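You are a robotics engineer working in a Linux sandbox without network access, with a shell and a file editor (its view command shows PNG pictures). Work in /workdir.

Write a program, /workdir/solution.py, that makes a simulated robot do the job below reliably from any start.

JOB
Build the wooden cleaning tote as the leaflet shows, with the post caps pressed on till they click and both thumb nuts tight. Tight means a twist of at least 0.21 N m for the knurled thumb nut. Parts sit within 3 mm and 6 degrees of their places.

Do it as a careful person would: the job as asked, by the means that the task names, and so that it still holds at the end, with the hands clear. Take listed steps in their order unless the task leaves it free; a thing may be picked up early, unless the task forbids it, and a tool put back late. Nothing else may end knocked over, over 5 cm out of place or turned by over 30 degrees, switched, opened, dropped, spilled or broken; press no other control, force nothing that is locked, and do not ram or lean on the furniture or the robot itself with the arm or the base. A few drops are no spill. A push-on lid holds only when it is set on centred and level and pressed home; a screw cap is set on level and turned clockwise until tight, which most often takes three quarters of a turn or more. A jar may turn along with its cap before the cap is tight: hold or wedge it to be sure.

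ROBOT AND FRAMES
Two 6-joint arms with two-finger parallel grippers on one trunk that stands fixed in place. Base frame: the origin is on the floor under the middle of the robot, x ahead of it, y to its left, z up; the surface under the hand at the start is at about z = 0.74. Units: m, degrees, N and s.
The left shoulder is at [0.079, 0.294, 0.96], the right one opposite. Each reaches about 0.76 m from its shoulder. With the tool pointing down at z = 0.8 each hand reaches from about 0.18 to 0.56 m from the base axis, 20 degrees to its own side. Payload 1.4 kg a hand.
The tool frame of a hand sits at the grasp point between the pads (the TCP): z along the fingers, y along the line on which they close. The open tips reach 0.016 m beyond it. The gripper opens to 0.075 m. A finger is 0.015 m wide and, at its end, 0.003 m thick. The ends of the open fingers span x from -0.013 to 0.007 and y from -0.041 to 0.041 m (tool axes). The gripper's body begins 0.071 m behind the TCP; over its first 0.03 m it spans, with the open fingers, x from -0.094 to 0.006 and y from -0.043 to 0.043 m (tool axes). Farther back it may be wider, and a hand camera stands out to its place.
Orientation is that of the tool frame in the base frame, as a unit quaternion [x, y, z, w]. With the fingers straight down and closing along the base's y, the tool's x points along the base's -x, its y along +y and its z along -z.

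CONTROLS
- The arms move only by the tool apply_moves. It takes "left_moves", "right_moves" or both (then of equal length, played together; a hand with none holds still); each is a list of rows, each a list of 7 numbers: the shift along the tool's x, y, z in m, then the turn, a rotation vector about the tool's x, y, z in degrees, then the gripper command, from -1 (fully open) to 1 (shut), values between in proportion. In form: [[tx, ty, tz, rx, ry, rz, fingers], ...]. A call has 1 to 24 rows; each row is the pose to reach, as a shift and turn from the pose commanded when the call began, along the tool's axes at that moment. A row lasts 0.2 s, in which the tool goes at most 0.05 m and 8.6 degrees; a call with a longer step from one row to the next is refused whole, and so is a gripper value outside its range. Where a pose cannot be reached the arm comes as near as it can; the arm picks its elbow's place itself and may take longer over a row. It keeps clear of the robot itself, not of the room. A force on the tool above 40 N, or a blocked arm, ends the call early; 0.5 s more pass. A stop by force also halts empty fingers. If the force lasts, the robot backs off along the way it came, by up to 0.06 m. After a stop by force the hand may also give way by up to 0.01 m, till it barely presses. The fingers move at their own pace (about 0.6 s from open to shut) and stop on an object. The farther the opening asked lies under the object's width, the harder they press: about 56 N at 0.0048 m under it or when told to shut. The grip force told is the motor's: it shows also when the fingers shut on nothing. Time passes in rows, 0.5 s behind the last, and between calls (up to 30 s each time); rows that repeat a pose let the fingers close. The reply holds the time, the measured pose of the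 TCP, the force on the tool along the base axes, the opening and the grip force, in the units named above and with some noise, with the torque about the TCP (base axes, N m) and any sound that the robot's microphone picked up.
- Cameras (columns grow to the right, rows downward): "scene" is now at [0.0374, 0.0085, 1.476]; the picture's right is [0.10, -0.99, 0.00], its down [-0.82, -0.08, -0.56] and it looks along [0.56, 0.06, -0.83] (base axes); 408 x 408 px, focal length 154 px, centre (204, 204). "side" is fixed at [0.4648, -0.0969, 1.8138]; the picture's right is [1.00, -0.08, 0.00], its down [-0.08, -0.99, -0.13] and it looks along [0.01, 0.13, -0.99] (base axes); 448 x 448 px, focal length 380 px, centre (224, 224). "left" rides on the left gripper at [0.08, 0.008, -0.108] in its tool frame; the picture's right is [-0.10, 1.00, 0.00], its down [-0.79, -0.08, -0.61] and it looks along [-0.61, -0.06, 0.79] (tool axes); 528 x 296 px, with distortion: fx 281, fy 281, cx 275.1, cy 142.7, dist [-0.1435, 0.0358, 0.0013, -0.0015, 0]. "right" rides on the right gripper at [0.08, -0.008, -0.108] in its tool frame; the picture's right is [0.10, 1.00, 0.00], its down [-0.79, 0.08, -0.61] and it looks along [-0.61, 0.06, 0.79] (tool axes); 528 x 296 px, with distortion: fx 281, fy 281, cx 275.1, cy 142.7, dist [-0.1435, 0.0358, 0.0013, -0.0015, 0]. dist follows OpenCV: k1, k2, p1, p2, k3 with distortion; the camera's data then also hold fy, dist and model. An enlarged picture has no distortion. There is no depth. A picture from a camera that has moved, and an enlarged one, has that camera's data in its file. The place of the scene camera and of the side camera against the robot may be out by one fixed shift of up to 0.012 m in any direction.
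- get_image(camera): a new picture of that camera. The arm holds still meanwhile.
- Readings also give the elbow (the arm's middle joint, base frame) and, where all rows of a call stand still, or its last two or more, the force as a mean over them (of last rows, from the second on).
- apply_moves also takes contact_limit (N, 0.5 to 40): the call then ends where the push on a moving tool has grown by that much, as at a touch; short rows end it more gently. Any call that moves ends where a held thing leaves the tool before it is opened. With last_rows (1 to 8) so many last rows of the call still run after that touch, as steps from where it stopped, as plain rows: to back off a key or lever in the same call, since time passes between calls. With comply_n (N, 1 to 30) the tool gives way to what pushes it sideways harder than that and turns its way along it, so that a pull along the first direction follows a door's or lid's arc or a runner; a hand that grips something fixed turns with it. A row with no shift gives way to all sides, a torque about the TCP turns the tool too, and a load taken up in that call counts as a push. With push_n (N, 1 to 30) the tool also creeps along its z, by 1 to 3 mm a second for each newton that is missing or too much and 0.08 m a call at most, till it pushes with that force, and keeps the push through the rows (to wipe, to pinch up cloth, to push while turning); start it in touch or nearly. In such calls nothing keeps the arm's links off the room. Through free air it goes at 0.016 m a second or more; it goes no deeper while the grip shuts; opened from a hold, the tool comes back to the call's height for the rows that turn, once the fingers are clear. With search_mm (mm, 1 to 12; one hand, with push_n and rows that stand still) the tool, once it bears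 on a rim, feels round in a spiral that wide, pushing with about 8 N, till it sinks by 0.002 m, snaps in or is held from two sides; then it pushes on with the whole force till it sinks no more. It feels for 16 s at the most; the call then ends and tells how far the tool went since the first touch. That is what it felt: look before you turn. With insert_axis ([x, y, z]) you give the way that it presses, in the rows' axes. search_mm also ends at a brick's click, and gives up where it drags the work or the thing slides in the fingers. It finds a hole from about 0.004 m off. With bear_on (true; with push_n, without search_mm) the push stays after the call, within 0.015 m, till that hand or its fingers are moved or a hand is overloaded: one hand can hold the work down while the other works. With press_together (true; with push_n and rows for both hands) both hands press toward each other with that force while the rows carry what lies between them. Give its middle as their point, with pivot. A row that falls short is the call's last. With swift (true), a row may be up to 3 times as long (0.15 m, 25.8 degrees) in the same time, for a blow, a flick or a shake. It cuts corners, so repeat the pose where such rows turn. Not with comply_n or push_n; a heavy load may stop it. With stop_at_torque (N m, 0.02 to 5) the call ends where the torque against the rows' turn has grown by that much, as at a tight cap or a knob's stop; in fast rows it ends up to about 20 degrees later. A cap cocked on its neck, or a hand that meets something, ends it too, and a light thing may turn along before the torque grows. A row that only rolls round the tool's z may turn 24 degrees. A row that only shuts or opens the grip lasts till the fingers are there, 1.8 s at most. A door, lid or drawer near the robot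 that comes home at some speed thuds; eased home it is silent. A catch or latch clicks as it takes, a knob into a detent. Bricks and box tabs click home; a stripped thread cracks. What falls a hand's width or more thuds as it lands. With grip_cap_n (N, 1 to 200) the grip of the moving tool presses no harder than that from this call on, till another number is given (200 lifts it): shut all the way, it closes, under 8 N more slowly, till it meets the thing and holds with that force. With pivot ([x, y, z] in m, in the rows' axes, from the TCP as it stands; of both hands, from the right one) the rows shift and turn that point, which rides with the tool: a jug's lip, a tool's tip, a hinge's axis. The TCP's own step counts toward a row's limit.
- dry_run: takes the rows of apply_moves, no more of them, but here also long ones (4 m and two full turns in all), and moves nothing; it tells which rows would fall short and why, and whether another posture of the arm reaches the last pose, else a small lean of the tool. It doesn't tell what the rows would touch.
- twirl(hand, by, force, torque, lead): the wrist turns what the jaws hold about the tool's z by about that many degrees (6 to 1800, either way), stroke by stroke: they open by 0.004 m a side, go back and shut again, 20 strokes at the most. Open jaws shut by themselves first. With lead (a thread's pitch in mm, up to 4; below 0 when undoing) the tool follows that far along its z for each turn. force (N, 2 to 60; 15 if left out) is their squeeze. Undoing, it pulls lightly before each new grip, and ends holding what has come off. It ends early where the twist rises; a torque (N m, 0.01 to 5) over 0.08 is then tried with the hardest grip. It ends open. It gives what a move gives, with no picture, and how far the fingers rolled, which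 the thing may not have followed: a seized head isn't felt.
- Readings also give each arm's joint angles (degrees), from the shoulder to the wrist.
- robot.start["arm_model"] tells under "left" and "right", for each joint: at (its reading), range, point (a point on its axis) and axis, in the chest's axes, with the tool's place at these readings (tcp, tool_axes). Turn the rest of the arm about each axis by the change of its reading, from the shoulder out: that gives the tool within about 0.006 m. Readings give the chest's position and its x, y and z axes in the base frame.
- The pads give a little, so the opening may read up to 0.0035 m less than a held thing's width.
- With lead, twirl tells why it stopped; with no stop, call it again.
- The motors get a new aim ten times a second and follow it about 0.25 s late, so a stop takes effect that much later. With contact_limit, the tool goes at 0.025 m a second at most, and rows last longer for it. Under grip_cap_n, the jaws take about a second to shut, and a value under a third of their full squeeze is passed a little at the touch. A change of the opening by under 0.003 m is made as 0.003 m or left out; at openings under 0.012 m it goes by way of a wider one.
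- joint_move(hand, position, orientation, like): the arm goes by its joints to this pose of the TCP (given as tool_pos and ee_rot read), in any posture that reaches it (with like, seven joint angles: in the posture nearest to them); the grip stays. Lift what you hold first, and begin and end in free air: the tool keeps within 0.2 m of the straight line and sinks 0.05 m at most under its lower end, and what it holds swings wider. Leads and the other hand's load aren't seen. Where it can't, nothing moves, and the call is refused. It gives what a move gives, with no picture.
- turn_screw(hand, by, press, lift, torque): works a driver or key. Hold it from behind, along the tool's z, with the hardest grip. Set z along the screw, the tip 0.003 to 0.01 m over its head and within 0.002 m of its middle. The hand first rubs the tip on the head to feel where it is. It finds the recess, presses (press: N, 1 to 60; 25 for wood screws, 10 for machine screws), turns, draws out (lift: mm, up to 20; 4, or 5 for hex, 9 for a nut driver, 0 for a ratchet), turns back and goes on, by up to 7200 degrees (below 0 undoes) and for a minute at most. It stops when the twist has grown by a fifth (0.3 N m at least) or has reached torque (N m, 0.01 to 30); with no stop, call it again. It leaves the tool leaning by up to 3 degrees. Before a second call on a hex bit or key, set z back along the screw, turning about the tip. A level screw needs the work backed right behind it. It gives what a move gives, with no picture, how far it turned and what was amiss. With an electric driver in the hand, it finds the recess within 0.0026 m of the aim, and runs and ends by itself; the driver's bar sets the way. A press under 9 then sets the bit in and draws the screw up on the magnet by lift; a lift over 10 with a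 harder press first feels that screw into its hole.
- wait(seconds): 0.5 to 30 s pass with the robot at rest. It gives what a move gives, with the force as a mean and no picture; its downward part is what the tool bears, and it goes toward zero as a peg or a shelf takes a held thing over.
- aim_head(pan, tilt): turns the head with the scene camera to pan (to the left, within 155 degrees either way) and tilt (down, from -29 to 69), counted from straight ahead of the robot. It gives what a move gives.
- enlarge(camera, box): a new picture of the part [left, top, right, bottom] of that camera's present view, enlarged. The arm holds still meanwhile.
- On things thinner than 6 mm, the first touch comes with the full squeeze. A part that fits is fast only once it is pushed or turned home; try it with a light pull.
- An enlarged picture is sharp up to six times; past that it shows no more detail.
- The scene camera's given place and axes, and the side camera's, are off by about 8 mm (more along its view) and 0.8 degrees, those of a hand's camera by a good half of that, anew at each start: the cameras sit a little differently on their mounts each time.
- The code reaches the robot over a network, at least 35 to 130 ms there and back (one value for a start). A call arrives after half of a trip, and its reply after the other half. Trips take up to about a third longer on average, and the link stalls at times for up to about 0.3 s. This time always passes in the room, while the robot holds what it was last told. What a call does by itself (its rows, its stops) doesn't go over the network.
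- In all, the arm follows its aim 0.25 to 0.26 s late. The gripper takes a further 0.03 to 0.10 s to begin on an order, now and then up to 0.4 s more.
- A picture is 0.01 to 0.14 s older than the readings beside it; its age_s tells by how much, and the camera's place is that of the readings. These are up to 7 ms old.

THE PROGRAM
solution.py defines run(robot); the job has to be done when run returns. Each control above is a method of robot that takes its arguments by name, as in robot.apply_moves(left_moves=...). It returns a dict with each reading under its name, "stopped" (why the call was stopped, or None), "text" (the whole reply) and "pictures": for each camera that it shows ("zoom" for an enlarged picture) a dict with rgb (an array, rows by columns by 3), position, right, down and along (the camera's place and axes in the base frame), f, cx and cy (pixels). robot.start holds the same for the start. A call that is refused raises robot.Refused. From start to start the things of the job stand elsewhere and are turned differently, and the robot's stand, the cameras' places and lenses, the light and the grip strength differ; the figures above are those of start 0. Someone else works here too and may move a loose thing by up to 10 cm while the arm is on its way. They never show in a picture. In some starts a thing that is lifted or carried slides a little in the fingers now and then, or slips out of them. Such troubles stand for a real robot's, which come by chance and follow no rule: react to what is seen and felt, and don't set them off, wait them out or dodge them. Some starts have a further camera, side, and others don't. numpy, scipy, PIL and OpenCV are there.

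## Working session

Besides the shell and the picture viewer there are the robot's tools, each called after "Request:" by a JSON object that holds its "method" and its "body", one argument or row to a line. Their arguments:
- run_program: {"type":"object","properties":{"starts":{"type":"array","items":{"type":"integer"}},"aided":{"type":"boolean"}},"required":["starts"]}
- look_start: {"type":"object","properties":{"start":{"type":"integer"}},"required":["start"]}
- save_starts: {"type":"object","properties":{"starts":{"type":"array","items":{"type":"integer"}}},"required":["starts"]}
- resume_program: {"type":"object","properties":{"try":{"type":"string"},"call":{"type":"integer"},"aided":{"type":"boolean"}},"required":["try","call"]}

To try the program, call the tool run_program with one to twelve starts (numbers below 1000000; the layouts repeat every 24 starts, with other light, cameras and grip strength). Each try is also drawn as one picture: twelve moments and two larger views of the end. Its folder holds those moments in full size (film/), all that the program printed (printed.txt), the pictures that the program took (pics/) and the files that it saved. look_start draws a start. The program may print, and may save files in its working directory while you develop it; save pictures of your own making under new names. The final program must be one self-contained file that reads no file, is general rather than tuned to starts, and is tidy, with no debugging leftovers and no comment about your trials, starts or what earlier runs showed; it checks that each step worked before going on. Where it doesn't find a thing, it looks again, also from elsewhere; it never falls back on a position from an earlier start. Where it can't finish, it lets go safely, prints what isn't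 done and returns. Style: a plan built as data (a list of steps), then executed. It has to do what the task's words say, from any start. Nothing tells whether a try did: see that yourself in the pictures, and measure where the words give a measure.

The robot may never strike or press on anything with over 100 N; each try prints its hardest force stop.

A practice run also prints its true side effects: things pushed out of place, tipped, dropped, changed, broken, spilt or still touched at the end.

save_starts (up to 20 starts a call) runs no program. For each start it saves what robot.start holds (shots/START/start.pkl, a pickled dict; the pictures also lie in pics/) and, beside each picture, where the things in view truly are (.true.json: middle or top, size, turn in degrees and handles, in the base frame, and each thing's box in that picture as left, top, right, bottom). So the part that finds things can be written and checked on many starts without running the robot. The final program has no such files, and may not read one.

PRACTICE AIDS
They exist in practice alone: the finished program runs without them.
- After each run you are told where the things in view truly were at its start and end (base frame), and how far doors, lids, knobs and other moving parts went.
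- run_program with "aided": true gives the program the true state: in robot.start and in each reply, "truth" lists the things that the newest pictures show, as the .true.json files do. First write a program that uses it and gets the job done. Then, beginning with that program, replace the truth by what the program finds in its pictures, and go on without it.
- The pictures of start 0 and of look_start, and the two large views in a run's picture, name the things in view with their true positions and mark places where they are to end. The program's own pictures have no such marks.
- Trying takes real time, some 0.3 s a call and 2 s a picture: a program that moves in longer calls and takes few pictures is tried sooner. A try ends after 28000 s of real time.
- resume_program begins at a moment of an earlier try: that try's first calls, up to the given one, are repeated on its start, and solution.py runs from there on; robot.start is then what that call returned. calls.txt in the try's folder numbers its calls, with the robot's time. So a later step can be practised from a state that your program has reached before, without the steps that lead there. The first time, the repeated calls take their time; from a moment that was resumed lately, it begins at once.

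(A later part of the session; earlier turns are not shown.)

```bash
cd /workdir && cat src/30_vision* src/35_filter* tmp/hooks.py tmp/ed.py
```

```text
# ------------------------------------------------------------------ vision

HUES = {"wood": (0.72, 0.06), "brown": (0.56, -0.04), "yellow": (1.2, 0.35),
        "blue": (-0.85, 0.05), "white": (0.08, 0.02)}
RANDOM = np.random.default_rng(0)


def orthonormal(rot):
    u, _, v = np.linalg.svd(rot)
    return u @ v


def camera_pose(data):
    return pose(data["position"], orthonormal(np.array([data["right"], data["down"], data["along"]]).T))


def sample(image, u):
    u = u.astype(np.float32)
    return cv2.remap(image, u[..., 0], u[..., 1], cv2.INTER_LINEAR, borderMode=cv2.BORDER_REPLICATE)


class Picture:
    """One picture with its lens, the camera's frame and a mask of what the hand covers."""

    def __init__(self, data, camera):
        self.camera, self.f, self.dist = camera, data["f"], data.get("dist")
        self.centre = np.array([data["cx"], data["cy"]]) - 0.5
        self.rgb = cv2.GaussianBlur(data["rgb"].astype(np.float32), (0, 0), 0.7)
        self.size = np.array(self.rgb.shape[1::-1])
        self.covered = np.zeros(self.rgb.shape[:2], np.uint8)
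        light = self.rgb.mean(2) + 25
        self.slopes = [cv2.Sobel(self.rgb, -1, dx, 1 - dx) / (8 * light[..., None]) for dx in (1, 0)]
        self.faint = max(0.035, 4 * np.median(norm(self.slopes[0][::3, ::3])))
        self.maps = {}

    def project(self, points):
        x, y = np.moveaxis(points[..., :2] / np.maximum(points[..., 2:], 1e-3), -1, 0)
        if self.dist is not None:
            k1, k2, p1, p2, _ = self.dist
            r = np.minimum(x * x + y * y, 2.5)
            g = 1 + k1 * r + k2 * r * r
            x, y = x * g + 2 * p1 * x * y + p2 * (r + 2 * x * x), y * g + p1 * (r + 2 * y * y) + 2 * p2 * x * y
        return np.stack([x, y], -1) * self.f + self.centre

    def rays(self, u):
        xy = (u - self.centre) / self.f
        if self.dist is not None:
            xy = cv2.undistortPoints(xy[:, None], np.eye(3), np.array(self.dist))[:, 0]
        return np.c_[xy, np.ones(len(xy))]

    def shows(self, points, screens=(), grown=0.4 * MM):
        """Which points are in the picture and behind neither the hand nor one of the (shape, pose) screens."""
        u = self.project(points)
        ok = (points[:, 2] > 0.02) & (u > 2).all(1) & (u < self.size - 3).all(1)
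        ok[ok] = self.covered[tuple(u[ok].round().astype(int).T[::-1])] == 0
        rays = points / norm(points)[:, None]
        for shape, where in screens:
            middle, radius = shape.ball()
            near = ok & (norm(np.cross(rays, apply(where, middle))) < radius + grown)
            if near.any():
                back = inverse(where)
                ok[near] = ~shape.hides(apply(back, points[near]), back[:3, 3], grown)
        return ok

    def cover(self, points):
        hull = cv2.convexHull(self.project(points).round().astype(np.int32))
        cv2.fillConvexPoly(self.covered, hull, 1)
        cv2.polylines(self.covered, [hull], True, 1, round(self.f / 90))

    def hues(self):
        """Two colour values for each pixel that are zero on the grey table."""
        if "hues" not in self.maps:
            r, g, b = np.moveaxis(np.log(cv2.GaussianBlur(self.rgb, (0, 0), 1) + 6), 2, 0)
            hues = np.dstack([r - b, g - (r + b) / 2])
            if self.camera.cast is None:
                some = hues[::4, ::4][(self.rgb[::4, ::4].mean(2) > 50) & (self.covered[::4, ::4] == 0)]
                self.camera.cast = np.median(some[np.abs(some[:, 0] + 0.05) < 0.4], 0)
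            self.maps["hues"] = hues - self.camera.cast
        return self.maps["hues"]

    def painted(self, colours):
        """A mask of the pixels that have about one of the colours."""
        near = [norm((self.hues() - HUES[c]) * (1, 3)) < (0.1 if c == "white" else 0.38) for c in colours]
        light = self.rgb.mean(2)
        if "white" in colours:
            near[colours.index("white")] &= light > 1.25 * np.median(light)
        return cv2.erode(np.uint8(np.any(near, 0) & (self.covered == 0)), np.ones((3, 3)))

    def edge_map(self, level):
        """Edge strength in eight directions, pooled over cells of 2 ** level pixels."""
        if 0 not in self.maps:
            gx, gy = self.slopes
            xx, yy, xy = (gx * gx).sum(2), (gy * gy).sum(2), (gx * gy).sum(2)
            angle = np.arctan2(2 * xy, xx - yy) / 2
            strength = (xx + yy) / (xx + yy + self.faint ** 2)
            self.maps[0] = np.array([np.where(self.covered, 0.2, strength * np.maximum(
                np.cos(2 * angle - k * np.pi / 4), 0) ** 2) * 255 for k in range(8)], np.uint8)
        if level not in self.maps:
            cell = 2 ** level
            self.maps[level] = np.array([cv2.GaussianBlur(cv2.dilate(m, np.ones((cell + 1,) * 2))[::cell, ::cell],
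                                                          (0, 0), 0.7) for m in self.maps[0]])
        return self.maps[level]

    def nearest_edges(self, u, normals, reach):
        """For each point the way to the best edge along its normal, and that edge's strength."""
        steps = np.arange(-np.ceil(2.5 * reach) - 1, np.ceil(2.5 * reach) + 1.1, 0.5)
        lines = u[:, None] + steps[:, None] * normals[:, None]
        along = normals[:, None, ::-1] * (1.2, -1.2)
        profile = sum(sample(self.rgb, lines + k * along) for k in (-1, 0, 1)) / 3
        slope = norm(profile[:, 2:] - profile[:, :-2])
        a, b, c = slope[:, :-2], slope[:, 1:-1], slope[:, 2:]
        peak = (b > a) & (b >= c)
        offset = steps[2:-2] + 0.25 * peak * (a - c) / np.minimum(a - 2 * b + c, -1e-9)
        contrast = peak * b / (profile[:, 2:-2].mean(2) + 25)
        strength = contrast ** 2 / (contrast ** 2 + self.faint ** 2)
        best = np.arange(len(u)), (strength * np.exp(-0.5 * (offset / reach) ** 2)).argmax(1)
        return offset[best], strength[best]


Match = namedtuple("Match", "T information score evidence")


class Fit:
    """Fits a shape to a picture, given its expected pose T in the camera and the covariance of that."""

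    def __init__(self, picture, shape, T, cov, others=()):
        self.picture, self.shape, self.T, self.cov, self.others = picture, shape, T, cov, others
        self.weight = np.linalg.inv(cov)

    def visible(self, T, most):
        eye = inverse(T)[:3, 3]
        points, tangents = self.shape.edges(eye)
        stride = max(1, int(len(points) / (4 * most)), int(2 * norm(eye) / self.picture.f / MM))
        points, tangents = points[::stride], tangents[::stride]
        ok = ~self.shape.hides(points, eye)
        ok[ok] = self.picture.shows(apply(T, points[ok]), self.others)
        keep = np.flatnonzero(ok)[::max(1, round(ok.sum() / most))]
        return points[keep], tangents[keep], ok.sum() * stride * MM * self.picture.f / norm(eye)

    def linearise(self, T, points, tangents):
        """Pixels, their normals, and how they move with a twist of the shape."""
        moves = [np.broadcast_to(e, points.shape) for e in np.eye(3)] + [np.cross(e, points) for e in np.eye(3)]
        u = self.picture.project(apply(T, points))
        change = (self.picture.project(apply(T, points + 1e-6 * np.array(moves + [tangents]))) - u) / 1e-6
        normals = change[6, :, ::-1] * (-1, 1) / (norm(change[6])[:, None] + 1e-9)
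        return u, normals, np.moveaxis(change[:6], 0, -1)

    def search(self, count=600):
        """Likely twists from the expected pose, best first, found by annealed sampling."""
        points, tangents, _ = self.visible(self.T, 160)
        if len(points) < 12:
            return [], 0
        u, normals, flow = self.linearise(self.T, points, tangents)
        bins = np.round(np.arctan2(normals[:, 1], normals[:, 0]) * 8 / np.pi).astype(int) % 8
        stiffness = np.einsum("nij,nik->jk", flow, flow) / len(u)
        top = int(np.clip(np.log2(np.sqrt(np.trace(stiffness @ self.cov)) / 2), 0, 4))
        twists, cov = np.zeros((1, 6)), self.cov * 1.5
        for level in (top, *range(top, -1, -1), 0):
            fresh = RANDOM.normal(size=(count, 6)) @ np.linalg.cholesky(cov).T
            twists = np.vstack([twists, twists[RANDOM.integers(len(twists), size=count)] + fresh])
            maps = self.picture.edge_map(level)
            cells = ((u + (twists @ flow.reshape(-1, 6).T).reshape(len(twists), -1, 2)) / 2 ** level + 0.5).astype(int)
            rows, columns = (np.clip(cells[..., k], 0, maps.shape[2 - k] - 1) for k in (1, 0))
            scores = maps[bins, rows, columns].mean(1) / 255 - 0.002 * ((twists @ self.weight) * twists).sum(1)
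            apart = twists @ np.linalg.cholesky(stiffness + 1e-6 * np.eye(6)) / 2 ** level
            ranked, best = np.argsort(-scores)[:200], []
            while len(ranked) and len(best) < 12:
                best.append(ranked[0])
                ranked = ranked[norm(apart[ranked] - apart[ranked[0]]) > 1.5]
            twists, cov = twists[best], np.linalg.inv(self.weight + stiffness / 4 ** level)
        return twists, scores[best[0]]

    def refine(self, twist, reaches=(2.5, 2, 1.5, 1.2, 1, 1)):
        T = self.T @ from_twist(twist)
        for k, reach in enumerate(reaches):
            if k % 3 == 0:
                points, tangents, length = self.visible(T, 500)
                if len(points) < 12:
                    return None
            u, normals, flow = self.linearise(T, points, tangents)
            slope = np.einsum("ni,nij->nj", normals, flow)
            offset, strength = self.picture.nearest_edges(u, normals, reach)
            twist, step = to_twist(inverse(self.T) @ T), np.zeros(6)
            for _ in range(3):
                w = strength / (1 + ((offset - slope @ step) / (0.6 * reach)) ** 2) ** 2
                w *= min(length / 3, 80) / len(w) / 0.4 ** 2
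                information = slope.T @ (slope * w[:, None])
                step = np.linalg.solve(information + self.weight, slope.T @ (w * offset) - self.weight @ twist)
            T = T @ from_twist(step)
        score = (strength * np.exp(-0.5 * ((offset - slope @ step) / 0.7) ** 2)).mean()
        return Match(T, information, score, (score - 0.3) * length)

    def best(self, twists=None):
        twists = self.search()[0] if twists is None else twists
        matches = [m for m in map(self.refine, twists[:3]) if m]
        return max(matches, key=lambda m: m.evidence - 2 * self.surprise(m), default=None)

    def surprise(self, match):
        twist = to_twist(inverse(self.T) @ match.T)
        return twist @ self.weight @ twist

    def share(self):
        """How much of the side that faces the camera is in view."""
        eye = inverse(self.T)[:3, 3]
        points = self.shape.edges(eye)[0][::5]
        return self.picture.shows(apply(self.T, points[~self.shape.hides(points, eye)]), self.others).mean()

    def colour(self, T, likely):
        """The name of the colour that the picture has within the shape; near misses go to the likely ones."""
        core = self.shape.core[self.picture.shows(apply(T, self.shape.core), self.others)]
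        if not len(core):
            return None
        hue = np.median(sample(self.picture.hues(), self.picture.project(apply(T, core))[None])[0], 0)
        return min(HUES, key=lambda name: norm((hue - HUES[name]) * (1, 3)) - 0.25 * (name in likely))


# ------------------------------------------------------------------ filter

class Belief:
    """The joint covariance of everything that is estimated."""

    def __init__(self):
        self.cov, self.members = np.zeros((0, 0)), []

    def add(self, member, cov):
        n = len(self.cov)
        self.members.append(member)
        self.cov = np.pad(self.cov, (0, len(cov)))
        self.cov[n:, n:] = cov
        return slice(n, n + len(cov))

    def reset(self, at, cov):
        self.cov[at] = self.cov[:, at] = 0
        self.cov[at, at] = cov

    def relative(self, frame, other):
        """The pose of frame in other, its covariance, and its derivative by the estimated values."""
        (T, J), (U, K) = frame.locate(), other.locate()
        slope = adjoint(inverse(T)) @ (J - K)
        return inverse(U) @ T, slope @ self.cov @ slope.T + spread(0.05, 0.03), slope

    def update(self, frame, camera, match):
        """Takes in a fitted pose of frame in camera."""
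        T, cov, slope = self.relative(frame, camera)
        weight = np.linalg.inv(cov)
        gain = self.cov @ slope.T @ weight
        goal = T @ from_twist(slope @ gain @ to_twist(inverse(T) @ match.T))
        for target in (match.T, goal, goal):
            change = gain @ to_twist(inverse(inverse(camera.world()) @ frame.world()) @ target)
            for member in self.members:
                member.correct(change[member.at])
        self.cov -= gain @ (cov - np.linalg.inv(weight + match.information)) @ gain.T
        self.cov = (self.cov + self.cov.T) / 2


class Frame:
    """An estimated pose T in a parent frame."""

    def __init__(self, belief, parent, T, cov):
        self.belief, self.parent, self.T = belief, parent, T
        self.at = belief.add(self, cov)

    def attach(self, parent, T, cov):
        self.parent, self.T = parent, T
        self.belief.reset(self.at, cov)

    def loosen(self, cov):
        self.belief.cov[self.at, self.at] += cov

    def correct(self, change):
        if change.any():
            self.T = self.T @ from_twist(change)

    def world(self):
        return self.parent.world() @ self.T if self.parent else self.T

    def locate(self):
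        T, J = self.parent.locate() if self.parent else (np.eye(4), np.zeros((6, len(self.belief.cov))))
        J[:, self.at] += adjoint(T @ self.T)
        return T @ self.T, J


class Camera(Frame):
    """A camera's frame, and its colour cast once that has been measured."""

    cast = None


class Tool:
    """The true tool frame: the joints as read, plus the play, offset and scale error of each."""

    PLAY = np.array([0.15, 0.1, 0.15, 0.15, 0.2, 0.1]) * DEG
    OFFSET = np.array([1.0, 1.7, 1.7, 2.2, 2.2, 2.2]) * DEG
    SCALE = np.array([0.5, 0.7, 0.4, 0.3, 0.3, 0.15]) * DEG
    MIDDLE = np.array([0, 20, 90, 65, 0, 0]) * DEG

    def __init__(self, belief, side, q):
        self.belief, self.side, self.q = belief, side, q
        self.errors = np.zeros(18)
        self.at = belief.add(self, np.diag(np.r_[self.PLAY, self.OFFSET, self.SCALE] ** 2))

    def true(self, q):
        play, offset, scale = self.errors.reshape(3, 6)
        return q + play + offset + scale * (q - self.MIDDLE)

    def as_read(self, q_true):
        play, offset, scale = self.errors.reshape(3, 6)
        return (q_true - play - offset + scale * self.MIDDLE) / (1 + scale)

    def moved(self, q):
        """Takes a new reading; the play of each joint is forgotten as it turns."""
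        keep = np.exp(-np.abs(q - self.q) / (10 * DEG))
        play = slice(self.at.start, self.at.start + 6)
        cov = self.belief.cov
        cov[play] *= keep[:, None]
        cov[:, play] *= keep
        cov[play, play] += np.diag(self.PLAY ** 2 * (1 - keep ** 2) + np.minimum(np.abs(q - self.q), 0.1 * DEG) ** 2)
        self.errors[:6] *= keep
        self.q = q

    def correct(self, change):
        self.errors += change

    def world(self):
        return forward(self.side, self.true(self.q))

    def locate(self):
        q = self.true(self.q)
        T, J = forward(self.side, q), np.zeros((6, len(self.belief.cov)))
        J[:, self.at] = adjoint(T) @ joint_twists(self.side, q) @ np.c_[np.eye(6), np.eye(6), np.diag(q - self.MIDDLE)]
        return T, J




# ==== dev hooks
import sys, time, pickle, os, traceback, builtins
np.set_printoptions(precision=1, suppress=True, linewidth=220)
DEV = dict(n=0, t=0.0, truth=[], job=None, t0=time.time(), calls=0, keep=False, plan=None)
def log(*a): builtins.print('[%4d %4.0f]' % (DEV['calls'], DEV['t']), *a, file=DEV['out'])
def print(*a): log('PRINT', *a); builtins.print(*[str(x)[:110] for x in a])
class Spy:
    def __init__(s, r): s.r = r; s.start = r.start; s.Refused = r.Refused
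    def __getattr__(s, k):
        def f(**kw):
            rep = getattr(s.r, k)(**kw); DEV['calls'] += 1
            DEV['t'] = rep.get('t', DEV['t']); DEV['truth'] = rep.get('truth') or DEV['truth']
            extra = [l for l in rep['text'].split('\n') if k in ('apply_moves', 'twirl', 'wait') and l.strip() and not l.startswith(('left', 'right', 'chest', 'head', 't:', 'truth', 'stops so far'))]
            if rep.get('stopped') or extra: log('REPLY', k, rep.get('stopped'), extra)
            return rep
        return f
def truth_err(thing):
    if not DEV['truth'] or not thing.known(): return ''
    c = apply(thing.world(), thing.shape.ball()[0])
    ts = [t for t in DEV['truth'] if thing.kind in t['name']]
    if not ts: return ''
    t = min(ts, key=lambda t: norm(c - t['centre']))
    return 'err %s tilt %s' % ((c - t['centre']) * 1e3, t['tilt']) if norm(c - t['centre']) < .03 else 'err far'
def overlay(pic, items, bad):
    im = np.ascontiguousarray((255 * (np.clip(pic.rgb[:, :, ::-1], 0, 255) / 255.) ** .75).astype(np.uint8))
    k = 1.5 if im.shape[1] < 600 else 1
    im = cv2.resize(im, None, fx=k, fy=k, interpolation=cv2.INTER_CUBIC)
    for fit, T in items:
        for u in ((pic.project(apply(T, fit.visible(T, 1200)[0])) + .5) * k).astype(int): im[u[1], u[0]] = (0, 0, 255) if bad else (0, 255, 0)
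    return im
_best = Fit.best
def best(s, twists=None):
    m = _best(s, twists)
    if m is not None: DEV.setdefault('fits', []).append((s, m))
    return m
Fit.best = best
_update = Belief.update
def update(s, frame, camera, match): DEV['used'] = match; _update(s, frame, camera, match)
Belief.update = update
_observe = World.observe
def observe(s, pic, thing, whole=False, slacks=()):
    DEV['fits'] = []; before = inverse(pic.camera.world()) @ thing.world()
    r = _observe(s, pic, thing, whole, slacks); fits = DEV['fits']; DEV['n'] += 1
    if fits:
        k = [m is DEV['used'] for _, m in fits].index(True) if r else 0; f, m = fits[k]
        log('  see#%d' % DEV['n'], thing.kind, r, 's%.2f e%d su%.0f' % (m.score, m.evidence, f.surprise(m)), 'tier%d/%d' % (k, len(fits)), f.colour(m.T, ()), 'd', to_twist(inverse(before) @ m.T) / ([MM] * 3 + [DEG] * 3), truth_err(thing))
        cv2.imwrite('o%04d.jpg' % DEV['n'], overlay(pic, [(f, m.T)], not r), [cv2.IMWRITE_JPEG_QUALITY, 80])
        if DEV['keep'] and pic.camera is not s.head:
            pickle.dump(dict(kind=thing.kind, held=isinstance(thing.parent, Tool), seated=thing.parent is s.base, rgb=pic.raw, f=pic.f, c=pic.centre + .5, dist=pic.dist, covered=pic.covered, T=m.T, ok=r, prior=(f.T, f.cov), cast=pic.camera.cast,
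                         kids=[(c.kind, c.seat) for c in s.children(thing)] if whole else [],
                         others=[(t.kind, inverse(pic.camera.world()) @ t.world()) for t in s.things if t.known() and t is not thing and t.kind in KINDS and not (whole and t.parent is thing)]), open('k%04d.pkl' % DEV['n'], 'wb'))
    else: log('  see', thing.kind, r)
    return r
World.observe = observe
_pic = Picture.__init__
def pic_init(s, data, camera): _pic(s, data, camera); s.raw = data['rgb']
Picture.__init__ = pic_init
def traced(cls, name, show=lambda s, a, r: ''):
    fn = getattr(cls, name)
    def w(s, *a, **k):
        t = time.process_time(); r = fn(s, *a, **k); log(' ' + name, show(s, a, r), '(%.1f)' % (time.process_time() - t)); return r
    setattr(cls, name, w)
def where(arm):
    T = arm.tool.world(); return '%s p%s q%s' % (arm.side[0], (T[:3, 3] * 1e3).round(), (arm.tool.q / DEG).round())
traced(Arm, 'swing', lambda s, a, r: where(s))
traced(Arm, 'grip', lambda s, a, r: '%.1f' % (s.gap() * 1e3))
traced(Arm, 'settle', lambda s, a, r: '%s %s' % (r, (s.miss(a[0], a[1]) * 1e3).ravel()))
traced(Planner, 'carry', lambda s, a, r: '%.1f %s' % (r.cost, r.arm and r.arm.side))
traced(Planner, 'ferry', lambda s, a, r: '%s %.1f %s %s' % (a[0].kind, r[0].cost, r[0].arm.side, r[1][:2, 3] * 1e3))
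traced(Planner, 'best_haul', lambda s, a, r: '%s %.1f %s %s -> %s turn %.0f blockers %s' % (a[0].kind, r.cost, r.arm.side, r.path[0][:2, 3] * 1e3, r.path[-1][:2, 3] * 1e3, wrap(heading(r.path[-1]) - heading(r.path[0])) / DEG, [t.kind for t in r.blockers]))
traced(Insertion, 'lower', lambda s, a, r: '%s %s %.1f' % (s.seat.kind, r, s.height() * 1e3))
traced(Job, 'check_seat', lambda s, a, r: '%s %s %s' % (a[1].kind, (a[1].T[:3, 3] - a[1].seat[:3, 3]) * 1e3, truth_err(a[1])))
traced(Job, 'recover', lambda s, a, r: 'missing %s' % [t.kind for t in s.world.missing()])
traced(Job, 'survey', lambda s, a, r: 'missing %s' % [t.kind for t in s.world.missing()])
traced(World, 'find', lambda s, a, r: '%s %s %s' % (a[1].kind, r, a[1].world()[:3, 3] * 1e3 if r else ''))
_send = Arm.send
def send(s, commands, torque=None):
    r = _send(s, commands, torque)
    ins = DEV.get('ins')
    if ins and ins.arm is s and s.load():
        e = apply(inverse(ins.world.base.world() @ ins.seat.T), apply(s.tool.world(), ins.points())) - apply(ins.turn, ins.feet)
        lag = (s.command[:3, 3] - s.read()[:3, 3]) * 1e3
        log('    .%d' % len(commands), (e[:1 + (abs(ins.feet[0, 0]) > .001)] * 1e3).ravel(), 'lag', lag, 'F', np.array(s.reply[s.side + '_ft_force']), 'M', np.array(s.reply[s.side + '_torque']) * 1e3)
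    return r
Arm.send = send
_ins = Insertion.run
def ins_run(s):
    DEV['ins'] = s
    try: _ins(s)
    finally: DEV['ins'] = None
Insertion.run = ins_run
def seated_truth():
    log('TRUTH', [(t['name'][-4:], t['foot_top_z'], t['tilt']) for t in DEV['truth'] if t['foot_top_z'][0] > .747 or t['tilt'] > 3])
_attempt = attempt
def attempt(job, step, n):
    log('STEP', step.name, 'real %.0f cpu %.0f' % (time.time() - DEV['t0'], time.process_time()))
    return _attempt(job, step, n)
_run = run
def run(robot):
    DEV['out'] = open('out.txt', 'w', buffering=1)
    try: _run(Spy(robot), DEV['plan'] or PLAN)
    except Exception: log('CRASH', traceback.format_exc()); builtins.print('CRASH')
    seated_truth(); log('END real %.0f cpu %.0f' % (time.time() - DEV['t0'], time.process_time()))
def sub(path, old, new):
    path='/workdir/'+path; s=open(path).read(); assert s.count(old)==1, (path, old[:70], s.count(old)); open(path,'w').write(s.replace(old,new))
def between(path, a, b, new):
    path='/workdir/'+path; s=open(path).read(); assert s.count(a)==1, (path, a, s.count(a)); i=s.index(a); j=s.index(b,i+1); open(path,'w').write(s[:i]+new+s[j:])
```

```bash
cd /workdir && sed -n '150,182p;336,470p' runs/013_start5/out.txt | cut -c1-200 | grep -v "find " | head -150; ls runs/013_start5 | grep -v "^[ok][0-9]" 
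```

```text
[ 129  206]   see#65 nut True s0.78 e301 su3 tier0/1 yellow d [ 0.4  0.2  0.4  0.  -0.1 -0. ] 
[ 131  209]  settle True [ 0.5 -1.8  1.7] (0.0)
[ 135  214]  settle True [-0.8  0.  -0.7] (0.0)
[ 136  215]  grip 26.4 (0.0)
[ 138  217]   see#66 nut True s0.80 e279 su1 tier0/1 yellow d [-0.2 -0.   0.7  0.4  0.3  0. ] 
[ 140  224]     .29 [-0.5 -2.2 40.7] lag [ 2.1 -1.1 -3.9] F [-7.1  1.9 -4.1] M [-20. -80.   0.]
[ 140  224]  swing l p[405. 143. 978.] q[ -17.   20.   82.   80.    3. -106.] (0.3)
[ 141  224]   see#67 base True s0.75 e905 su2 tier0/1 brown d [-0.6  1.1 -0.4 -0.2 -0.1 -0. ] err [7.3 1.8 1.4] tilt 0
[ 142  224]   see#68 nut True s0.84 e179 su1 tier0/1 yellow d [-0.2  0.   0.2 -0.  -0.  -0. ] 
[ 142  224]   see#69 base True s0.71 e954 su1 tier0/3 brown d [ 0.2  0.2  0.1  0.1 -0.1 -0. ] err [7.3 1.8 1.5] tilt 0
[ 143  226]     .3 [-0.9 -2.2 27.5] lag [ 2.1 -0.9 -0.6] F [-2.8  0.5 -2.1] M [ 30. -20.  10.]
[ 144  227]     .1 [ 0.  -0.3 27.5] lag [ 1.8 -0.6 -0.9] F [-1.1 -0.8 -0.9] M [ 40. -10.  30.]
[ 144  227]  settle True [-0.3 -0.   0.5 -0.3 -0.   0.5] (0.0)
[ 145  228]     .2 [ 1.1  3.1 19.7] lag [-3.   0.9 -1.7] F [-2.   0.8  0.5] M [ 40.  60. -10.]
[ 146  229]     .1 [ 1.   0.5 16.1] lag [-2.8  1.6  0.6] F [ 1.9 -0.7  0.6] M [-30.  50.  30.]
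[ 146  229]  settle True [ 0.5 -1.  -1.9  0.5 -1.  -1.9] (0.0)
[ 147  229]   see#70 nut True s0.86 e187 su0 tier0/1 yellow d [-0.1  0.   0.1  0.   0.1 -0. ] 
[ 147  229]   see#71 base True s0.78 e1043 su1 tier0/1 brown d [ 0.9 -0.   0.6  0.2  0.  -0.2] err [7.2 1.7 1.5] tilt 0
[ 148  230]     .1 [-0.7 -0.  13. ] lag [-2.7  0.9  1.8] F [1.  0.6 0.9] M [-20.  50.  10.]
[ 149  231]     .1 [-0.2  0.1 13.4] lag [-2.9  0.9  2.2] F [ 1.6  0.  -0.5] M [10. 60.  0.]
[ 149  231]  settle True [ 0.1  0.2 -0.6  0.1  0.2 -0.6] (0.0)
[ 150  232]     .4 [0.3 0.2 8.5] lag [-2.6  1.3 -0.7] F [ 4.  -0.4  1.7] M [ 40. 370. -40.]
[ 150  232]  lower nut True 8.5 (0.0)
[ 150  232] NUT touch 8.512230809552879 9 l p[408. 143. 945.] q[ -17.   21.   88.   73.    3. -106.]
[ 151  235]     .9 [1.  0.8 8.6] lag [-3.   1.8 -3.4] F [ 6.7 -0.6  1.7] M [310. 490.  50.]
[ 151  235] NUT first False 8.614137947784318 Mz 0.05 tau6 0.22 F [ 6.7 -0.6  1.7] lag 1.2 l p[409. 142. 946.] q[-18.  30.  74.  77.   3. -47.]
[ 152  236]     .2 [0.4 0.9 8.4] lag [-3.2  1.4  2.7] F [-1.6  1.3 -1.6] M [ 30. 180.  70.]
[ 152  236] NUT pull 0 8.386736027203302 Mz 0.07 tau6 -0.01 F [-1.6  1.3 -1.6] lag 1.2
[ 153  237]     .2 [0.3 0.7 8.5] lag [-3.2  1.4  5.5] F [-3.1  0.4 -4.2] M [-80. -70.  50.]
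[ 153  237] NUT pull 3 8.506371291946536 Mz 0.05 tau6 -0.03 F [-3.1  0.4 -4.2] lag 0.9
[ 154  238]     .2 [0.3 0.4 8.7] lag [-3.1  1.4  8.2] F [-3.   1.5 -4.8] M [-200.  -60.  100.]
[ 154  238] NUT pull 6 8.65631264110922 Mz 0.10 tau6 -0.02 F [-3.   1.5 -4.8] lag 1.0
[ 155  239]     .2 [-0.   0.6  8.8] lag [-3.   1.   1.2] F [ 3.  -1.4  1.3] M [260. 390.  20.]
[ 306  430] NUT turned False Mz 0.08 tau6 0.00 F [-2.4  0.7 -0.2] lag 1.0 [ 1.2  0.7 -0.2] l p[412. 142. 943.] q[-19.  32.  72.  78.   2. -48.]
[ 307  430]  grip 45.9 (0.0)
[ 309  432]   see#116 base True s0.68 e387 su1 tier0/3 wood d [-0.6 -1.8 -0.6 -0.2  0.2 -0. ] err [6.2 0.3 1.6] tilt 0
[ 310  432]   see#117 base True s0.75 e578 su0 tier0/1 wood d [0.  0.1 0.1 0.  0.  0. ] err [6.2 0.4 1.7] tilt 0
[ 310  432]   see#118 nut True s0.86 e192 su3 tier0/1 yellow d [ 0.2 -0.   0.1  0.   0.  -0.1] 
[ 311  435]  swing l p[ 321.  140. 1033.] q[-31.   6.  85.  78.  -5. -28.] (0.0)
[ 312  435]   see#119 base True s0.72 e372 su1 tier0/1 None d [-0.8  1.   0.4  0.1  0.1  0.1] err [6.3 0.8 1.8] tilt 0
[ 312  435]   see#120 nut True s0.92 e231 su3 tier0/1 yellow d [ 0.2 -0.1 -0.3  0.1  0.1  0.1] 
[ 313  438]  swing l p[ 259.  229. 1039.] q[-16. -29. 114.  67.   9.  14.] (0.0)
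[ 314  438]   see#121 base True s0.57 e324 su1 tier0/1 None d [-2.6  0.4 -0.7  0.1  0.3  0. ] err [6.8 1.7 1.5] tilt 0
[ 314  438]   see#122 nut True s0.79 e205 su5 tier0/1 yellow d [ 0.3 -0.1  0.3  0.   0.1  0. ] 
[ 315  440]  swing l p[ 354.  241. 1007.] q[ -3.  -5. 104.  65.  27.  55.] (0.0)
[ 316  440]   see#123 base True s0.66 e613 su3 tier0/1 None d [-0.2  0.6 -0.2  0.1 -0.2  0.3] err [7.1 1.7 1.7] tilt 0
[ 316  440]   see#124 nut True s0.83 e216 su1 tier0/1 yellow d [-0.1  0.  -0.1  0.  -0.  -0.2] 
[ 316  440] PRINT put in the thumb nut 1: the nut is not in its seat
[ 317  443]  recover missing [] (0.0)
[ 317  443]  carry 2.6 left (0.0)
[ 318  446]  swing l p[410. 143. 989.] q[-30.  25.  72.  85.   3.  92.] (0.0)
[ 319  446]   see#125 nut True s0.86 e162 su0 tier0/1 yellow d [ 0.7  0.3 -0.1 -0.4 -1.2  0. ] 
[ 319  446]   see#126 base True s0.77 e1116 su0 tier0/1 wood d [-0.5 -0.   0.1  0.   0.1 -0. ] err [7.2 1.6 1.7] tilt 0
[ 320  446]   see#127 nut True s0.78 e299 su1 tier0/1 yellow d [-0.1 -0.   0.   0.3  0.4 -0. ] 
[ 321  447]  settle True [ 0.2 -0.7  3.1] (0.0)
[ 325  452]  settle True [-0.3 -0.9 -0.6] (0.0)
[ 326  453]  grip 25.7 (0.0)
[ 328  455]   see#128 nut True s0.73 e232 su1 tier0/1 yellow d [-0.8 -0.  -0.3  0.1  1.7  0. ] 
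[ 330  463]     .33 [-5.6 -9.5 30.9] lag [ 8.5 -5.   4.6] F [ 3.7 -0.9 -5.8] M [-160.  210.    0.]
[ 330  463]  swing l p[403. 148. 970.] q[ -18.   23.   79.   84.    0. -106.] (0.0)
[ 331  463]   see#129 base False s0.16 e-220 su1 tier0/3 wood d [ 1.1 -2.1 -0.3 -0.2 -0.1  0.4] err far
[ 331  463] PRINT put in the thumb nut 1: the base is not where it was
[ 333  470]  swing l p[119. 508. 973.] q[ 86.  -2. 110.  76.  16.  -2.] (0.0)
[ 341  470]   see#130 leaflet True s0.86 e466 su2 tier0/1 None d [-0.3 -0.   0.1 -0.   0.2 -0.1] 
[ 341  470]   see#131 rack False s0.07 e-1059 su0 tier0/3 None d [ 0.4 -0.2 -0.  -0.  -0.  -0.1] 
[ 341  470]   see#132 post True s0.84 e533 su1 tier0/1 wood d [ 0.  -0.1 -0.1  0.   0.   0. ] err [ 5.5  1.5 -0.7] tilt 0
[ 341  470]   see#133 post True s0.87 e468 su1 tier0/1 wood d [-0.  -0.1 -0.1 -0.  -0.   0. ] err [ 3.3  1.3 -0.3] tilt 0
[ 341  470]   see#134 post True s0.77 e419 su1 tier0/1 wood d [-0.1 -0.1 -0.  -0.   0.  -0. ] err [ 4.5  0.3 -0.6] tilt 0
[ 341  470]   see#135 post True s0.79 e386 su1 tier0/1 wood d [-0. -0. -0. -0. -0.  0.] err [ 3.8  0.2 -0.3] tilt 0
[ 341  470]   see#136 nut True s0.85 e114 su1 tier0/1 yellow d [-0.  -0.1 -0.  -0.  -0.  -0. ] 
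[ 341  470]   see#137 cap True s0.87 e134 su1 tier0/1 brown d [-0.  -0.1 -0.1 -0.  -0.   0. ] err far
[ 341  470]   see#138 cap True s0.87 e130 su1 tier0/1 brown d [-0.  -0.1 -0.   0.  -0.   0. ] err [ 5.   0.2 -0.5] tilt 0
[ 341  470]   see#139 cap True s0.87 e120 su1 tier0/1 brown d [ 0.  -0.1 -0.2  0.  -0.   0. ] err [ 2.8  1.  -0.5] tilt 0
[ 341  470]   see#140 cap True s0.86 e116 su1 tier0/1 brown d [ 0.  -0.1 -0.1 -0.   0.   0. ] err [ 3.3  0.6 -0.5] tilt 0
[ 341  470] PRINT put in the thumb nut 1: the base is not to be seen
[ 349  470]   see#141 leaflet True s0.87 e468 su1 tier0/1 None d [-0.3 -0.   0.1 -0.   0.1 -0. ] 
[ 349  470]   see#142 post True s0.84 e530 su0 tier0/1 wood d [-0. -0. -0.  0.  0.  0.] err [ 5.4  1.5 -0.6] tilt 0
[ 349  470]   see#143 post True s0.86 e459 su0 tier0/1 wood d [ 0.  -0.1 -0.1 -0.  -0.   0. ] err [ 3.4  1.1 -0.3] tilt 0
[ 349  470]   see#144 post True s0.78 e422 su0 tier0/1 wood d [-0. -0.  0. -0.  0. -0.] err [ 4.4  0.2 -0.5] tilt 0
[ 349  470]   see#145 post True s0.79 e386 su0 tier0/1 wood d [-0. -0. -0. -0. -0. -0.] err [ 3.8  0.1 -0.2] tilt 0
[ 349  470]   see#146 nut True s0.85 e115 su0 tier0/1 yellow d [-0. -0. -0.  0. -0. -0.] 
[ 349  470]   see#147 cap True s0.88 e135 su0 tier0/1 brown d [ 0.  -0.  -0.1 -0.  -0.   0. ] err far
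[ 349  470]   see#148 cap True s0.87 e128 su0 tier0/1 brown d [ 0. -0. -0.  0. -0.  0.] err [ 5.   0.2 -0.5] tilt 0
[ 349  470]   see#149 cap True s0.87 e119 su0 tier0/1 brown d [ 0.1 -0.1 -0.1  0.  -0.   0. ] err [ 2.8  0.8 -0.5] tilt 0
[ 349  470]   see#150 cap True s0.87 e117 su0 tier0/1 brown d [ 0.  -0.  -0.1 -0.  -0.   0. ] err [ 3.3  0.4 -0.5] tilt 0
[ 349  470]   see#151 rack False s0.38 e269 su2 tier0/1 None d [-0.4 32.5 -0.   0.2 -0.1  2.1] 
[ 349  470]   see panel None
[ 349  470]   see#153 panel True s0.47 e20 su0 tier0/1 white d [-0.1  0.1 -0.  -0.1 -0.   0. ] err far
[ 349  470]   see#154 panel True s0.44 e39 su2 tier0/1 white d [ 0.1 -0.1  0.  -0.  -0.1  0.1] err [-24.6   3.3  -0.2] tilt 6
[ 349  470]   see#155 panel False s0.39 e30 su3 tier0/1 white d [ 0.1 -0.1  0.1  0.2  0.1 -0.1] err [ 8.7 10.7 -0.3] tilt 6
[ 349  470]   see#156 panel True s0.42 e45 su2 tier0/1 white d [ 0.1  0.1 -0.1  0.2 -0.1 -0.1] err [ 9.   5.8 -0.3] tilt 2
[ 349  470]   see#157 panel True s0.69 e148 su11 tier0/1 white d [-0.3 -0.3  0.4 -0.1 -0.1 -0. ] err [8.  1.5 0.1] tilt 0
[ 349  470]   see#158 panel False s0.38 e29 su1 tier0/1 wood d [-0.   0.1  0.1  0.1  0.  -0.1] err [10.2 -2.  -0.2] tilt 4
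[ 349  470] PRINT put in the thumb nut 1: the base is not to be seen
[ 357  470]   see#159 leaflet True s0.87 e471 su1 tier0/1 None d [-0.2 -0.   0.1 -0.   0.1  0. ] 
[ 357  470]   see#160 rack True s0.43 e401 su0 tier1/3 None d [-1.5 -0.3  0.   0.1  0.  -0.4] 
[ 357  470]   see#161 post True s0.84 e534 su0 tier0/1 wood d [-0. -0. -0.  0.  0.  0.] err [ 5.4  1.5 -0.6] tilt 0
[ 357  470]   see#162 post True s0.87 e466 su0 tier0/1 wood d [ 0.  -0.1 -0.1  0.  -0.   0. ] err [ 3.4  0.9 -0.3] tilt 0
[ 357  470]   see#163 post True s0.78 e421 su0 tier0/1 wood d [-0. -0.  0. -0.  0. -0.] err [ 4.4  0.1 -0.5] tilt 0
[ 357  470]   see#164 post True s0.78 e379 su0 tier0/1 wood d [ 0. -0. -0. -0. -0.  0.] err [ 3.8  0.  -0.2] tilt 0
[ 357  470]   see#165 nut True s0.85 e114 su0 tier0/1 yellow d [-0. -0. -0.  0. -0.  0.] 
[ 357  470]   see#166 cap True s0.88 e135 su0 tier0/1 brown d [ 0.  -0.  -0.1 -0.  -0.   0. ] err far
[ 357  470]   see#167 cap True s0.87 e129 su0 tier0/1 brown d [ 0. -0. -0.  0. -0.  0.] err [ 4.9  0.1 -0.5] tilt 0
[ 357  470]   see#168 cap True s0.87 e121 su0 tier0/1 brown d [ 0.1 -0.1 -0.1  0.  -0.   0. ] err [ 2.8  0.6 -0.5] tilt 0
[ 357  470]   see#169 cap True s0.87 e118 su0 tier0/1 brown d [ 0.  -0.  -0.1 -0.  -0.   0. ] err [ 3.2  0.3 -0.5] tilt 0
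[ 357  470]   see panel None
[ 357  470]   see#171 panel True s0.44 e17 su0 tier0/1 white d [ 0.1 -0.  -0.   0.  -0.   0. ] err far
[ 357  470]   see#172 panel True s0.44 e37 su1 tier0/1 white d [ 0.   0.  -0.  -0.1 -0.   0.1] err [-24.3   4.   -0.3] tilt 6
[ 357  470]   see#173 panel True s0.43 e46 su2 tier0/1 white d [ 0.2 -0.2  0.1  0.   0.1 -0. ] err [ 8.9 11.  -0.2] tilt 6
[ 357  470]   see#174 panel False s0.40 e34 su6 tier0/1 white d [ 0.1  0.3 -0.   0.1  0.  -0. ] err [ 8.4  7.2 -0.4] tilt 3
[ 357  470]   see#175 panel True s0.81 e192 su0 tier0/1 white d [ 0.   0.  -0.  -0.  -0.   0.1] err [7.4 2.3 0.1] tilt 0
[ 357  470]   see#176 panel False s0.35 e18 su0 tier0/1 wood d [-0.  -0.   0.1 -0.1  0.   0. ] err [10.7 -1.4 -0.1] tilt 4
[ 357  470] PRINT put in the thumb nut 1: the base is not to be seen
[ 357  470] STEP let go real 435 cpu 88
[ 357  470]  ferry nut 0.6 left [410. 515.] (0.2)
[ 358  497] REPLY apply_moves stopped in row 13 (left hand): the held thing left the tool; the commanded pose is now the measured one ['stopped in row 13 (left hand): the held thing left the tool; the
[ 358  497] PRINT let go: the arm was stopped in row 13 (left hand): the held thing left the tool; the commanded pose is now the measured one
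[ 359  498]  grip 15.8 (0.0)
[ 361  503]  swing l p[ 82. 515. 981.] q[ 86.  -3. 107.  77.   3.   3.] (0.0)
[ 369  503]   see#177 leaflet True s0.87 e473 su1 tier0/1 None d [-0.2  0.   0.1  0.   0.1  0. ] 
[ 369  503]   see#178 rack True s0.52 e725 su11 tier1/3 None d [23.2 -0.6 -0.1 -0.   0.1  0.2] 
[ 369  503]   see#179 post True s0.83 e520 su0 tier0/1 wood d [-0.  0. -0.  0.  0.  0.] err [ 5.3  1.4 -0.6] tilt 0
[ 369  503]   see#180 post True s0.87 e468 su0 tier0/1 wood d [ 0.1 -0.  -0.1 -0.   0.  -0. ] err [ 3.3  0.8 -0.3] tilt 0
[ 369  503]   see#181 post True s0.78 e429 su0 tier0/1 wood d [-0.  0.  0. -0.  0. -0.] err [ 4.3  0.  -0.5] tilt 0
[ 369  503]   see#182 post True s0.79 e382 su0 tier0/1 wood d [ 0.  0. -0.  0. -0.  0.] err [ 3.7 -0.1 -0.2] tilt 0
[ 369  503]   see#183 nut True s0.87 e119 su0 tier0/1 yellow d [ 0.  0. -0. -0. -0. -0.] 
[ 369  503]   see#184 cap True s0.88 e136 su0 tier0/1 brown d [ 0. -0. -0.  0. -0.  0.] err far
[ 369  503]   see#185 cap True s0.87 e129 su0 tier0/1 brown d [ 0.  0. -0.  0. -0.  0.] err [ 4.9 -0.  -0.6] tilt 0
[ 369  503]   see#186 cap True s0.89 e123 su0 tier0/1 brown d [ 0.1 -0.  -0.1  0.  -0.   0. ] err [ 2.7  0.4 -0.6] tilt 0
[ 369  503]   see#187 cap True s0.88 e118 su0 tier0/1 brown d [ 0.  -0.  -0.1 -0.  -0.   0. ] err [ 3.2  0.2 -0.6] tilt 0
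[ 369  503]   see#188 base True s0.76 e2068 su2 tier0/1 wood d [-0.   0.1  0.4 -0.   0.2 -0. ] err [6.8 0.9 2.1] tilt 0
[ 369  503]   see panel None
[ 369  503]   see#190 panel True s0.55 e41 su4 tier0/1 wood d [-0.   0.3 -0.3 -0.   0.  -0.1] err [-25.5  -3.2  -0.7] tilt 0
[ 369  503]   see#191 panel True s0.78 e190 su2 tier0/1 white d [-0.   0.1 -0.1  0.1  0.  -0.1] err [ 7.6  3.7 -0.6] tilt 0
[ 369  503]   see#192 panel False s0.39 e38 su0 tier0/1 white d [ 0.1  0.   0.   0.1  0.  -0. ] err [ 13.7 -12.3  -0.4] tilt 4
[ 369  503]   see#193 panel False s0.35 e20 su7 tier0/1 white d [ 0.  -0.2 -0.2 -0.  -0.1  0. ] err [ 11.2 -17.1  -0.7] tilt 4
[ 369  503]   see#194 panel True s0.56 e104 su2 tier0/1 white d [-0.  -0.1 -0.2 -0.  -0.   0. ] err [ 12.9 -20.9  -0.3] tilt 0
[ 369  503]   see#195 panel False s0.34 e13 su1 tier0/1 wood d [-0.  -0.1 -0.  -0.1  0.   0. ] err far
[ 369  503]  survey missing ['nut'] (7.4)
[ 370  516]  swing l p[212.  92. 949.] q[-46.   4. 108.  71.   3. -45.] (0.1)
[ 372  518]  swing l p[434. 170. 924.] q[-22.  36.  70.  76.   3.  40.] (0.0)
[ 374  521]  swing l p[215. 269. 952.] q[ -8. -15. 124.  73.   3.  -6.] (0.0)
[ 376  525]  swing l p[410. 157. 905.] q[-28.  25.  92.  65. -27. -87.] (0.0)
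[ 378  530]  swing l p[270. 418. 953.] q[ 41.  -7. 117.  70.   2. -78.] (0.1)
[ 380  534]  swing l p[385. 447. 930.] q[25. 17. 96. 57.  9. 26.] (0.0)
[ 382  538]  swing l p[ 82. 517. 976.] q[ 86.  -2. 108.  76.   3.   3.] (0.0)
[ 383  543]  swing r p[222. -63. 955.] q[ 47.   2. 108.  70.  -0.  90.] (0.0)
calls.txt
film
film.png
out.txt
pics
printed.txt
solution.py
```

```bash
cd /workdir && grep -n -A26 "best_haul" runs/013_start0/out.txt | cut -c1-170 | head -40; echo; grep -n -A22 "best_haul" runs/013_start1/out.txt | cut -c1-170 | head -26; grep -n -A22 "def haul" tmp/src_v1/70_job.py
```

```text
70:[  48   99]  best_haul base 14.2 left [565.1 190.2] -> [365. 120.] turn 90 blockers ['bar', 'post'] (0.3)
71-[  48   99]  ferry bar 1.0 left [390. 540.] (0.8)
72-[  50  110]  swing r p[  77. -517.  980.] q[-85.  -5. 110.  72.   1.   2.] (0.1)
73-[  52  118]  swing l p[366.  62. 805.] q[-41.  39.  93.  51.   1.  56.] (0.3)
74-[  53  118]   see#32 bar True s0.86 e292 su2 tier0/1 brown d [ 1.1  0.9  1.   0.1 -0.2  0.1] err [ 8.4 -5.4 -0.8] tilt 0
75-[  53  118]   see base None
76-[  53  118]   see#34 post True s0.77 e682 su22 tier0/1 wood d [ 1.   0.6 -0.3  0.   0.3  1. ] err [ 8.1 -6.9 -1. ] tilt 0
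77-[  54  118]   see#35 bar True s0.86 e274 su2 tier0/1 brown d [-0.6  0.4  0.1  0.  -0.1 -0.1] err [ 8.8 -5.1 -0.8] tilt 0
78-[  56  121]  settle True [ 1.7 -0.2  1. ] (0.0)
79-[  58  124]  settle True [-0.1  0.4  0.2] (0.0)
80-[  59  126]  grip 24.9 (0.0)
81-[  61  128]   see#36 bar True s0.77 e197 su1 tier0/1 brown d [0.2 0.1 0.6 0.1 0.2 0.3] err [ 7.5 -4.7  0.1] tilt 0
82-[  63  136]  swing l p[390. 536. 805.] q[35. 47. 80. 57.  2. 30.] (0.5)
83-[  64  136]   see#37 bar True s0.89 e245 su1 tier0/1 brown d [ 0.1  0.   0.2  0.1  0.2 -0. ] err [19.  -5.   1.2] tilt 2
84-[  65  138]  settle True [ 0.8 -0.1  2.9  0.9 -0.1  2.9] (0.0)
85-[  67  140]  grip 47.9 (0.0)
86-[  69  142]   see#38 bar True s0.84 e272 su0 tier0/1 brown d [ 0.1 -0.7  0.8  0.  -0.  -0.3] err [19. -5. -1.] tilt 0
87-[  69  142]  ferry post 0.5 left [330. -85.] (0.6)
88-[  70  149]  swing l p[433.  69. 854.] q[-26.  50.  61.  72.   1. -42.] (0.3)
89-[  71  149]   see#39 post True s0.82 e426 su3 tier0/1 wood d [-2.3 -0.1 -0.7  0.4  0.2 -0.1] err [ 8.6 -7.  -1.1] tilt 0
90-[  71  149]   see#40 base True s0.84 e905 su4 tier0/1 wood d [ 0.  -0.6 -0.2 -0.1  0.  -0.1] err [ 11.3 -10.8   1.3] tilt 0
91-[  71  149]   see#41 cap True s0.72 e28 su0 tier0/1 None d [ 0.  -0.   0.1  0.  -0.   0. ] err [ 8.3 -9.5 -1. ] tilt 0
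92-[  72  149]   see#42 post True s0.78 e554 su1 tier0/1 wood d [-0.1 -0.  -0.1  0.   0.   0.1] err [ 8.3 -7.  -1. ] tilt 0
93-[  73  150]  settle True [1.3 1.8 4.1] (0.0)
94-[  77  156]  settle True [ 0.2 -0.3 -0.9] (0.0)
95-[  78  157]  grip 23.2 (0.0)
96-[  80  160]   see#43 post True s0.77 e496 su2 tier0/1 wood d [-0.8  0.2 -0.2  0.7  0.2  0.4] err [ 7.6 -7.5 -0.9] tilt 1
--
115:[ 106  200]  best_haul base 10.9 left [547.2 186.5] -> [365. 180.] turn -90 blockers ['cap'] (0.3)
116-[ 106  200]  ferry cap 1.3 left [470. -35.] (0.7)
117-[ 107  207]  swing l p[530.  24. 815.] q[-30.  52.  71.  32.  -7. -17.] (0.1)
118-[ 108  207]   see#52 cap True s0.75 e168 su3 tier0/1 brown d [-1.4 -3.9 -0.7 -0.2  0.2 -0.3] err [ 8.  -9.8 -0.7] tilt 0
119-[ 108  207]   see#53 base True s0.79 e702 su3 tier0/1 wood d [ 0.9  1.4  0.4 -0.3 -0.1  0.3] err [  9.7 -11.    2.7] tilt 0
120-[ 108  207]   see#54 cap True s0.75 e117 su3 tier0/1 brown d [ 0.6  0.4  0.  -0.  -0.1  0.3] err [  5.  -11.2  -0.4] tilt 0
121-[ 109  207]   see#55 cap True s0.78 e312 su4 tier0/1 brown d [-0.4  0.6  0.1  0.1  0.1  0. ] err [  7.5 -10.2  -0.3] tilt 0
122-[ 110  208]  settle True [1.7 1.2 5.1] (0.0)
123-[ 112  212]  settle True [-1.  -0.6 -0.6] (0.0)
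124-[ 113  214]  grip 26.8 (0.0)
125-[ 115  216]   see#56 cap True s0.71 e243 su0 tier0/3 brown d [ 0.3 -0.1 -0.4  0.1  0.2 -0. ] err [ 8.6 -8.   0.2] tilt 1
126-[ 116  220]  swing l p[471. -30. 813.] q[-33.  54.  65.  46.  26.  48.] (0.3)

69:[  45   95]  best_haul rack 1.5 left [533.5 393.1] -> [433.5 373.1] turn 0 blockers [] (0.0)
70-[  47  103]  swing r p[  81. -517.  976.] q[-84.  -3. 107.  72.  -0.   1.] (0.0)
71-[  48  106]  swing l p[432. 400. 863.] q[ 21.  34.  88.  60.  -2. -59.] (0.0)
72-[  49  106]   see#32 rack True s0.76 e1811 su18 tier0/1 None d [-8.8  5.2 -1.3  0.7  0.  -0.6] 
73-[  50  106]   see#33 panel True s0.91 e406 su11 tier0/1 white d [-0.3  0.2  0.3 -0.1 -0.1  0.5] err [  9.4 -11.6   2.3] tilt 0
74-[  52  109]  settle True [-0.2  0.1 -2.2] (0.0)
75-[  56  114]  settle True [-0.9 -0.3 -1.2] (0.0)
76-[  57  115]  grip 3.4 (0.0)
77-[  59  116]   see#34 rack True s0.73 e1563 su1 tier0/1 None d [-0.3  0.6 -1.6  0.8 -0.3  0. ] 
78-[  61  117]   see#35 rack True s0.72 e1546 su1 tier0/1 None d [-0.5 -1.6 -1.1  0.8 -0.2 -0. ] 
79-[  63  118]   see#36 rack True s0.72 e1552 su1 tier0/1 None d [-1.1  0.2 -1.3  0.8 -0.2 -0.1] 
80-[  65  119]   see#37 rack True s0.73 e1531 su1 tier0/1 None d [-0.9 -0.3 -0.4  0.7 -0.3 -0.1] 
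81-[  67  121]   see#38 rack True s0.72 e1521 su0 tier0/1 None d [-1.  -0.1 -0.1  0.6 -0.3 -0.1] 
82-[  67  121] PRINT draw the rack within reach: the rack sticks
83-[  68  122]  grip 19.8 (0.0)
84-[  69  125]  recover missing [] (0.0)
85:[  69  125]  best_haul rack 1.5 left [529.3 391.3] -> [441.8 371.3] turn 0 blockers [] (0.0)
86-[  70  127]  swing l p[429. 400. 868.] q[ 21.  32.  90.  59.  -4. -60.] (0.0)
87-[  71  127]   see#39 rack True s0.73 e1744 su7 tier0/1 None d [-2.1  3.6 -1.   0.2  0.1 -0.2] 
88-[  72  127]   see#40 panel True s0.64 e234 su4 tier0/1 white d [ 0.1 -0.4 -0.  -0.3 -0.1  0. ] err [  8.8 -11.3   1.7] tilt 4
89-[  73  128]  settle True [0.9 1.8 2.5] (0.0)
90-[  74  131]  settle True [-0.6 -0.3  0.9] (0.0)
91-[  75  132]  grip 3.4 (0.0)
92-[  77  133]   see#41 rack True s0.73 e1572 su1 tier0/1 None d [-0.2 -1.  -1.   0.6 -0.1 -0. ] 
93-[  79  134]   see#42 rack True s0.73 e1577 su1 tier0/1 None d [ 0.4 -1.6 -1.3  0.6  0.   0. ] 
94-[  81  136]   see#43 rack True s0.72 e1555 su0 tier0/1 None d [-1.1 -0.3 -1.   0.5 -0.  -0.1] 
139:    def haul(self, fixture, haul, opening, handle=None):
140-        """Clears the way for the base or the rack and moves it."""
141-        arm = haul.arm
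142-        self.planner.reserved.append(outline(fixture.shape, haul.path))
143-        try:
144-            for part in haul.blockers:
145-                self.move_aside(part)
146-        finally:
147-            self.planner.reserved.pop()
148-        self.seize(arm, handle or fixture, inverse(handle.T) @ haul.grasp if handle else haul.grasp, opening)
149-        grasp, start = inverse(fixture.world()) @ arm.tool.world(), fixture.world()
150-        path = [between(start, haul.path[-1], share) @ grasp for share in np.linspace(0, 1, 9)]
151-        lift = 4 * MM if fixture is self.world.base else 0
152-        arm.settle(raised(path[0], lift), PAD, 3 * MM, 2 * MM, 4)
153-        bias = inverse(arm.aim(raised(path[0], lift))) @ arm.command
154-        arm.follow([arm.aim(raised(T, lift)) @ bias for T in path[1:]], STEADY)
155-        arm.settle(raised(path[-1], lift), PAD, 4 * MM, 3 * MM, 3)
156-        arm.settle(raised(arm.tool.world(), -lift), PAD, 4 * MM, MM, 3)
157-        self.world.set_down(fixture, arm.tool.world() @ inverse(grasp), fixture.rest, 6, 4)
158-        self.let_go(arm, opening)
159-        if not self.world.track(arm.look(), fixture):
160-            raise Trouble(f"the {fixture.kind} is not where it was set down")
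161-
```

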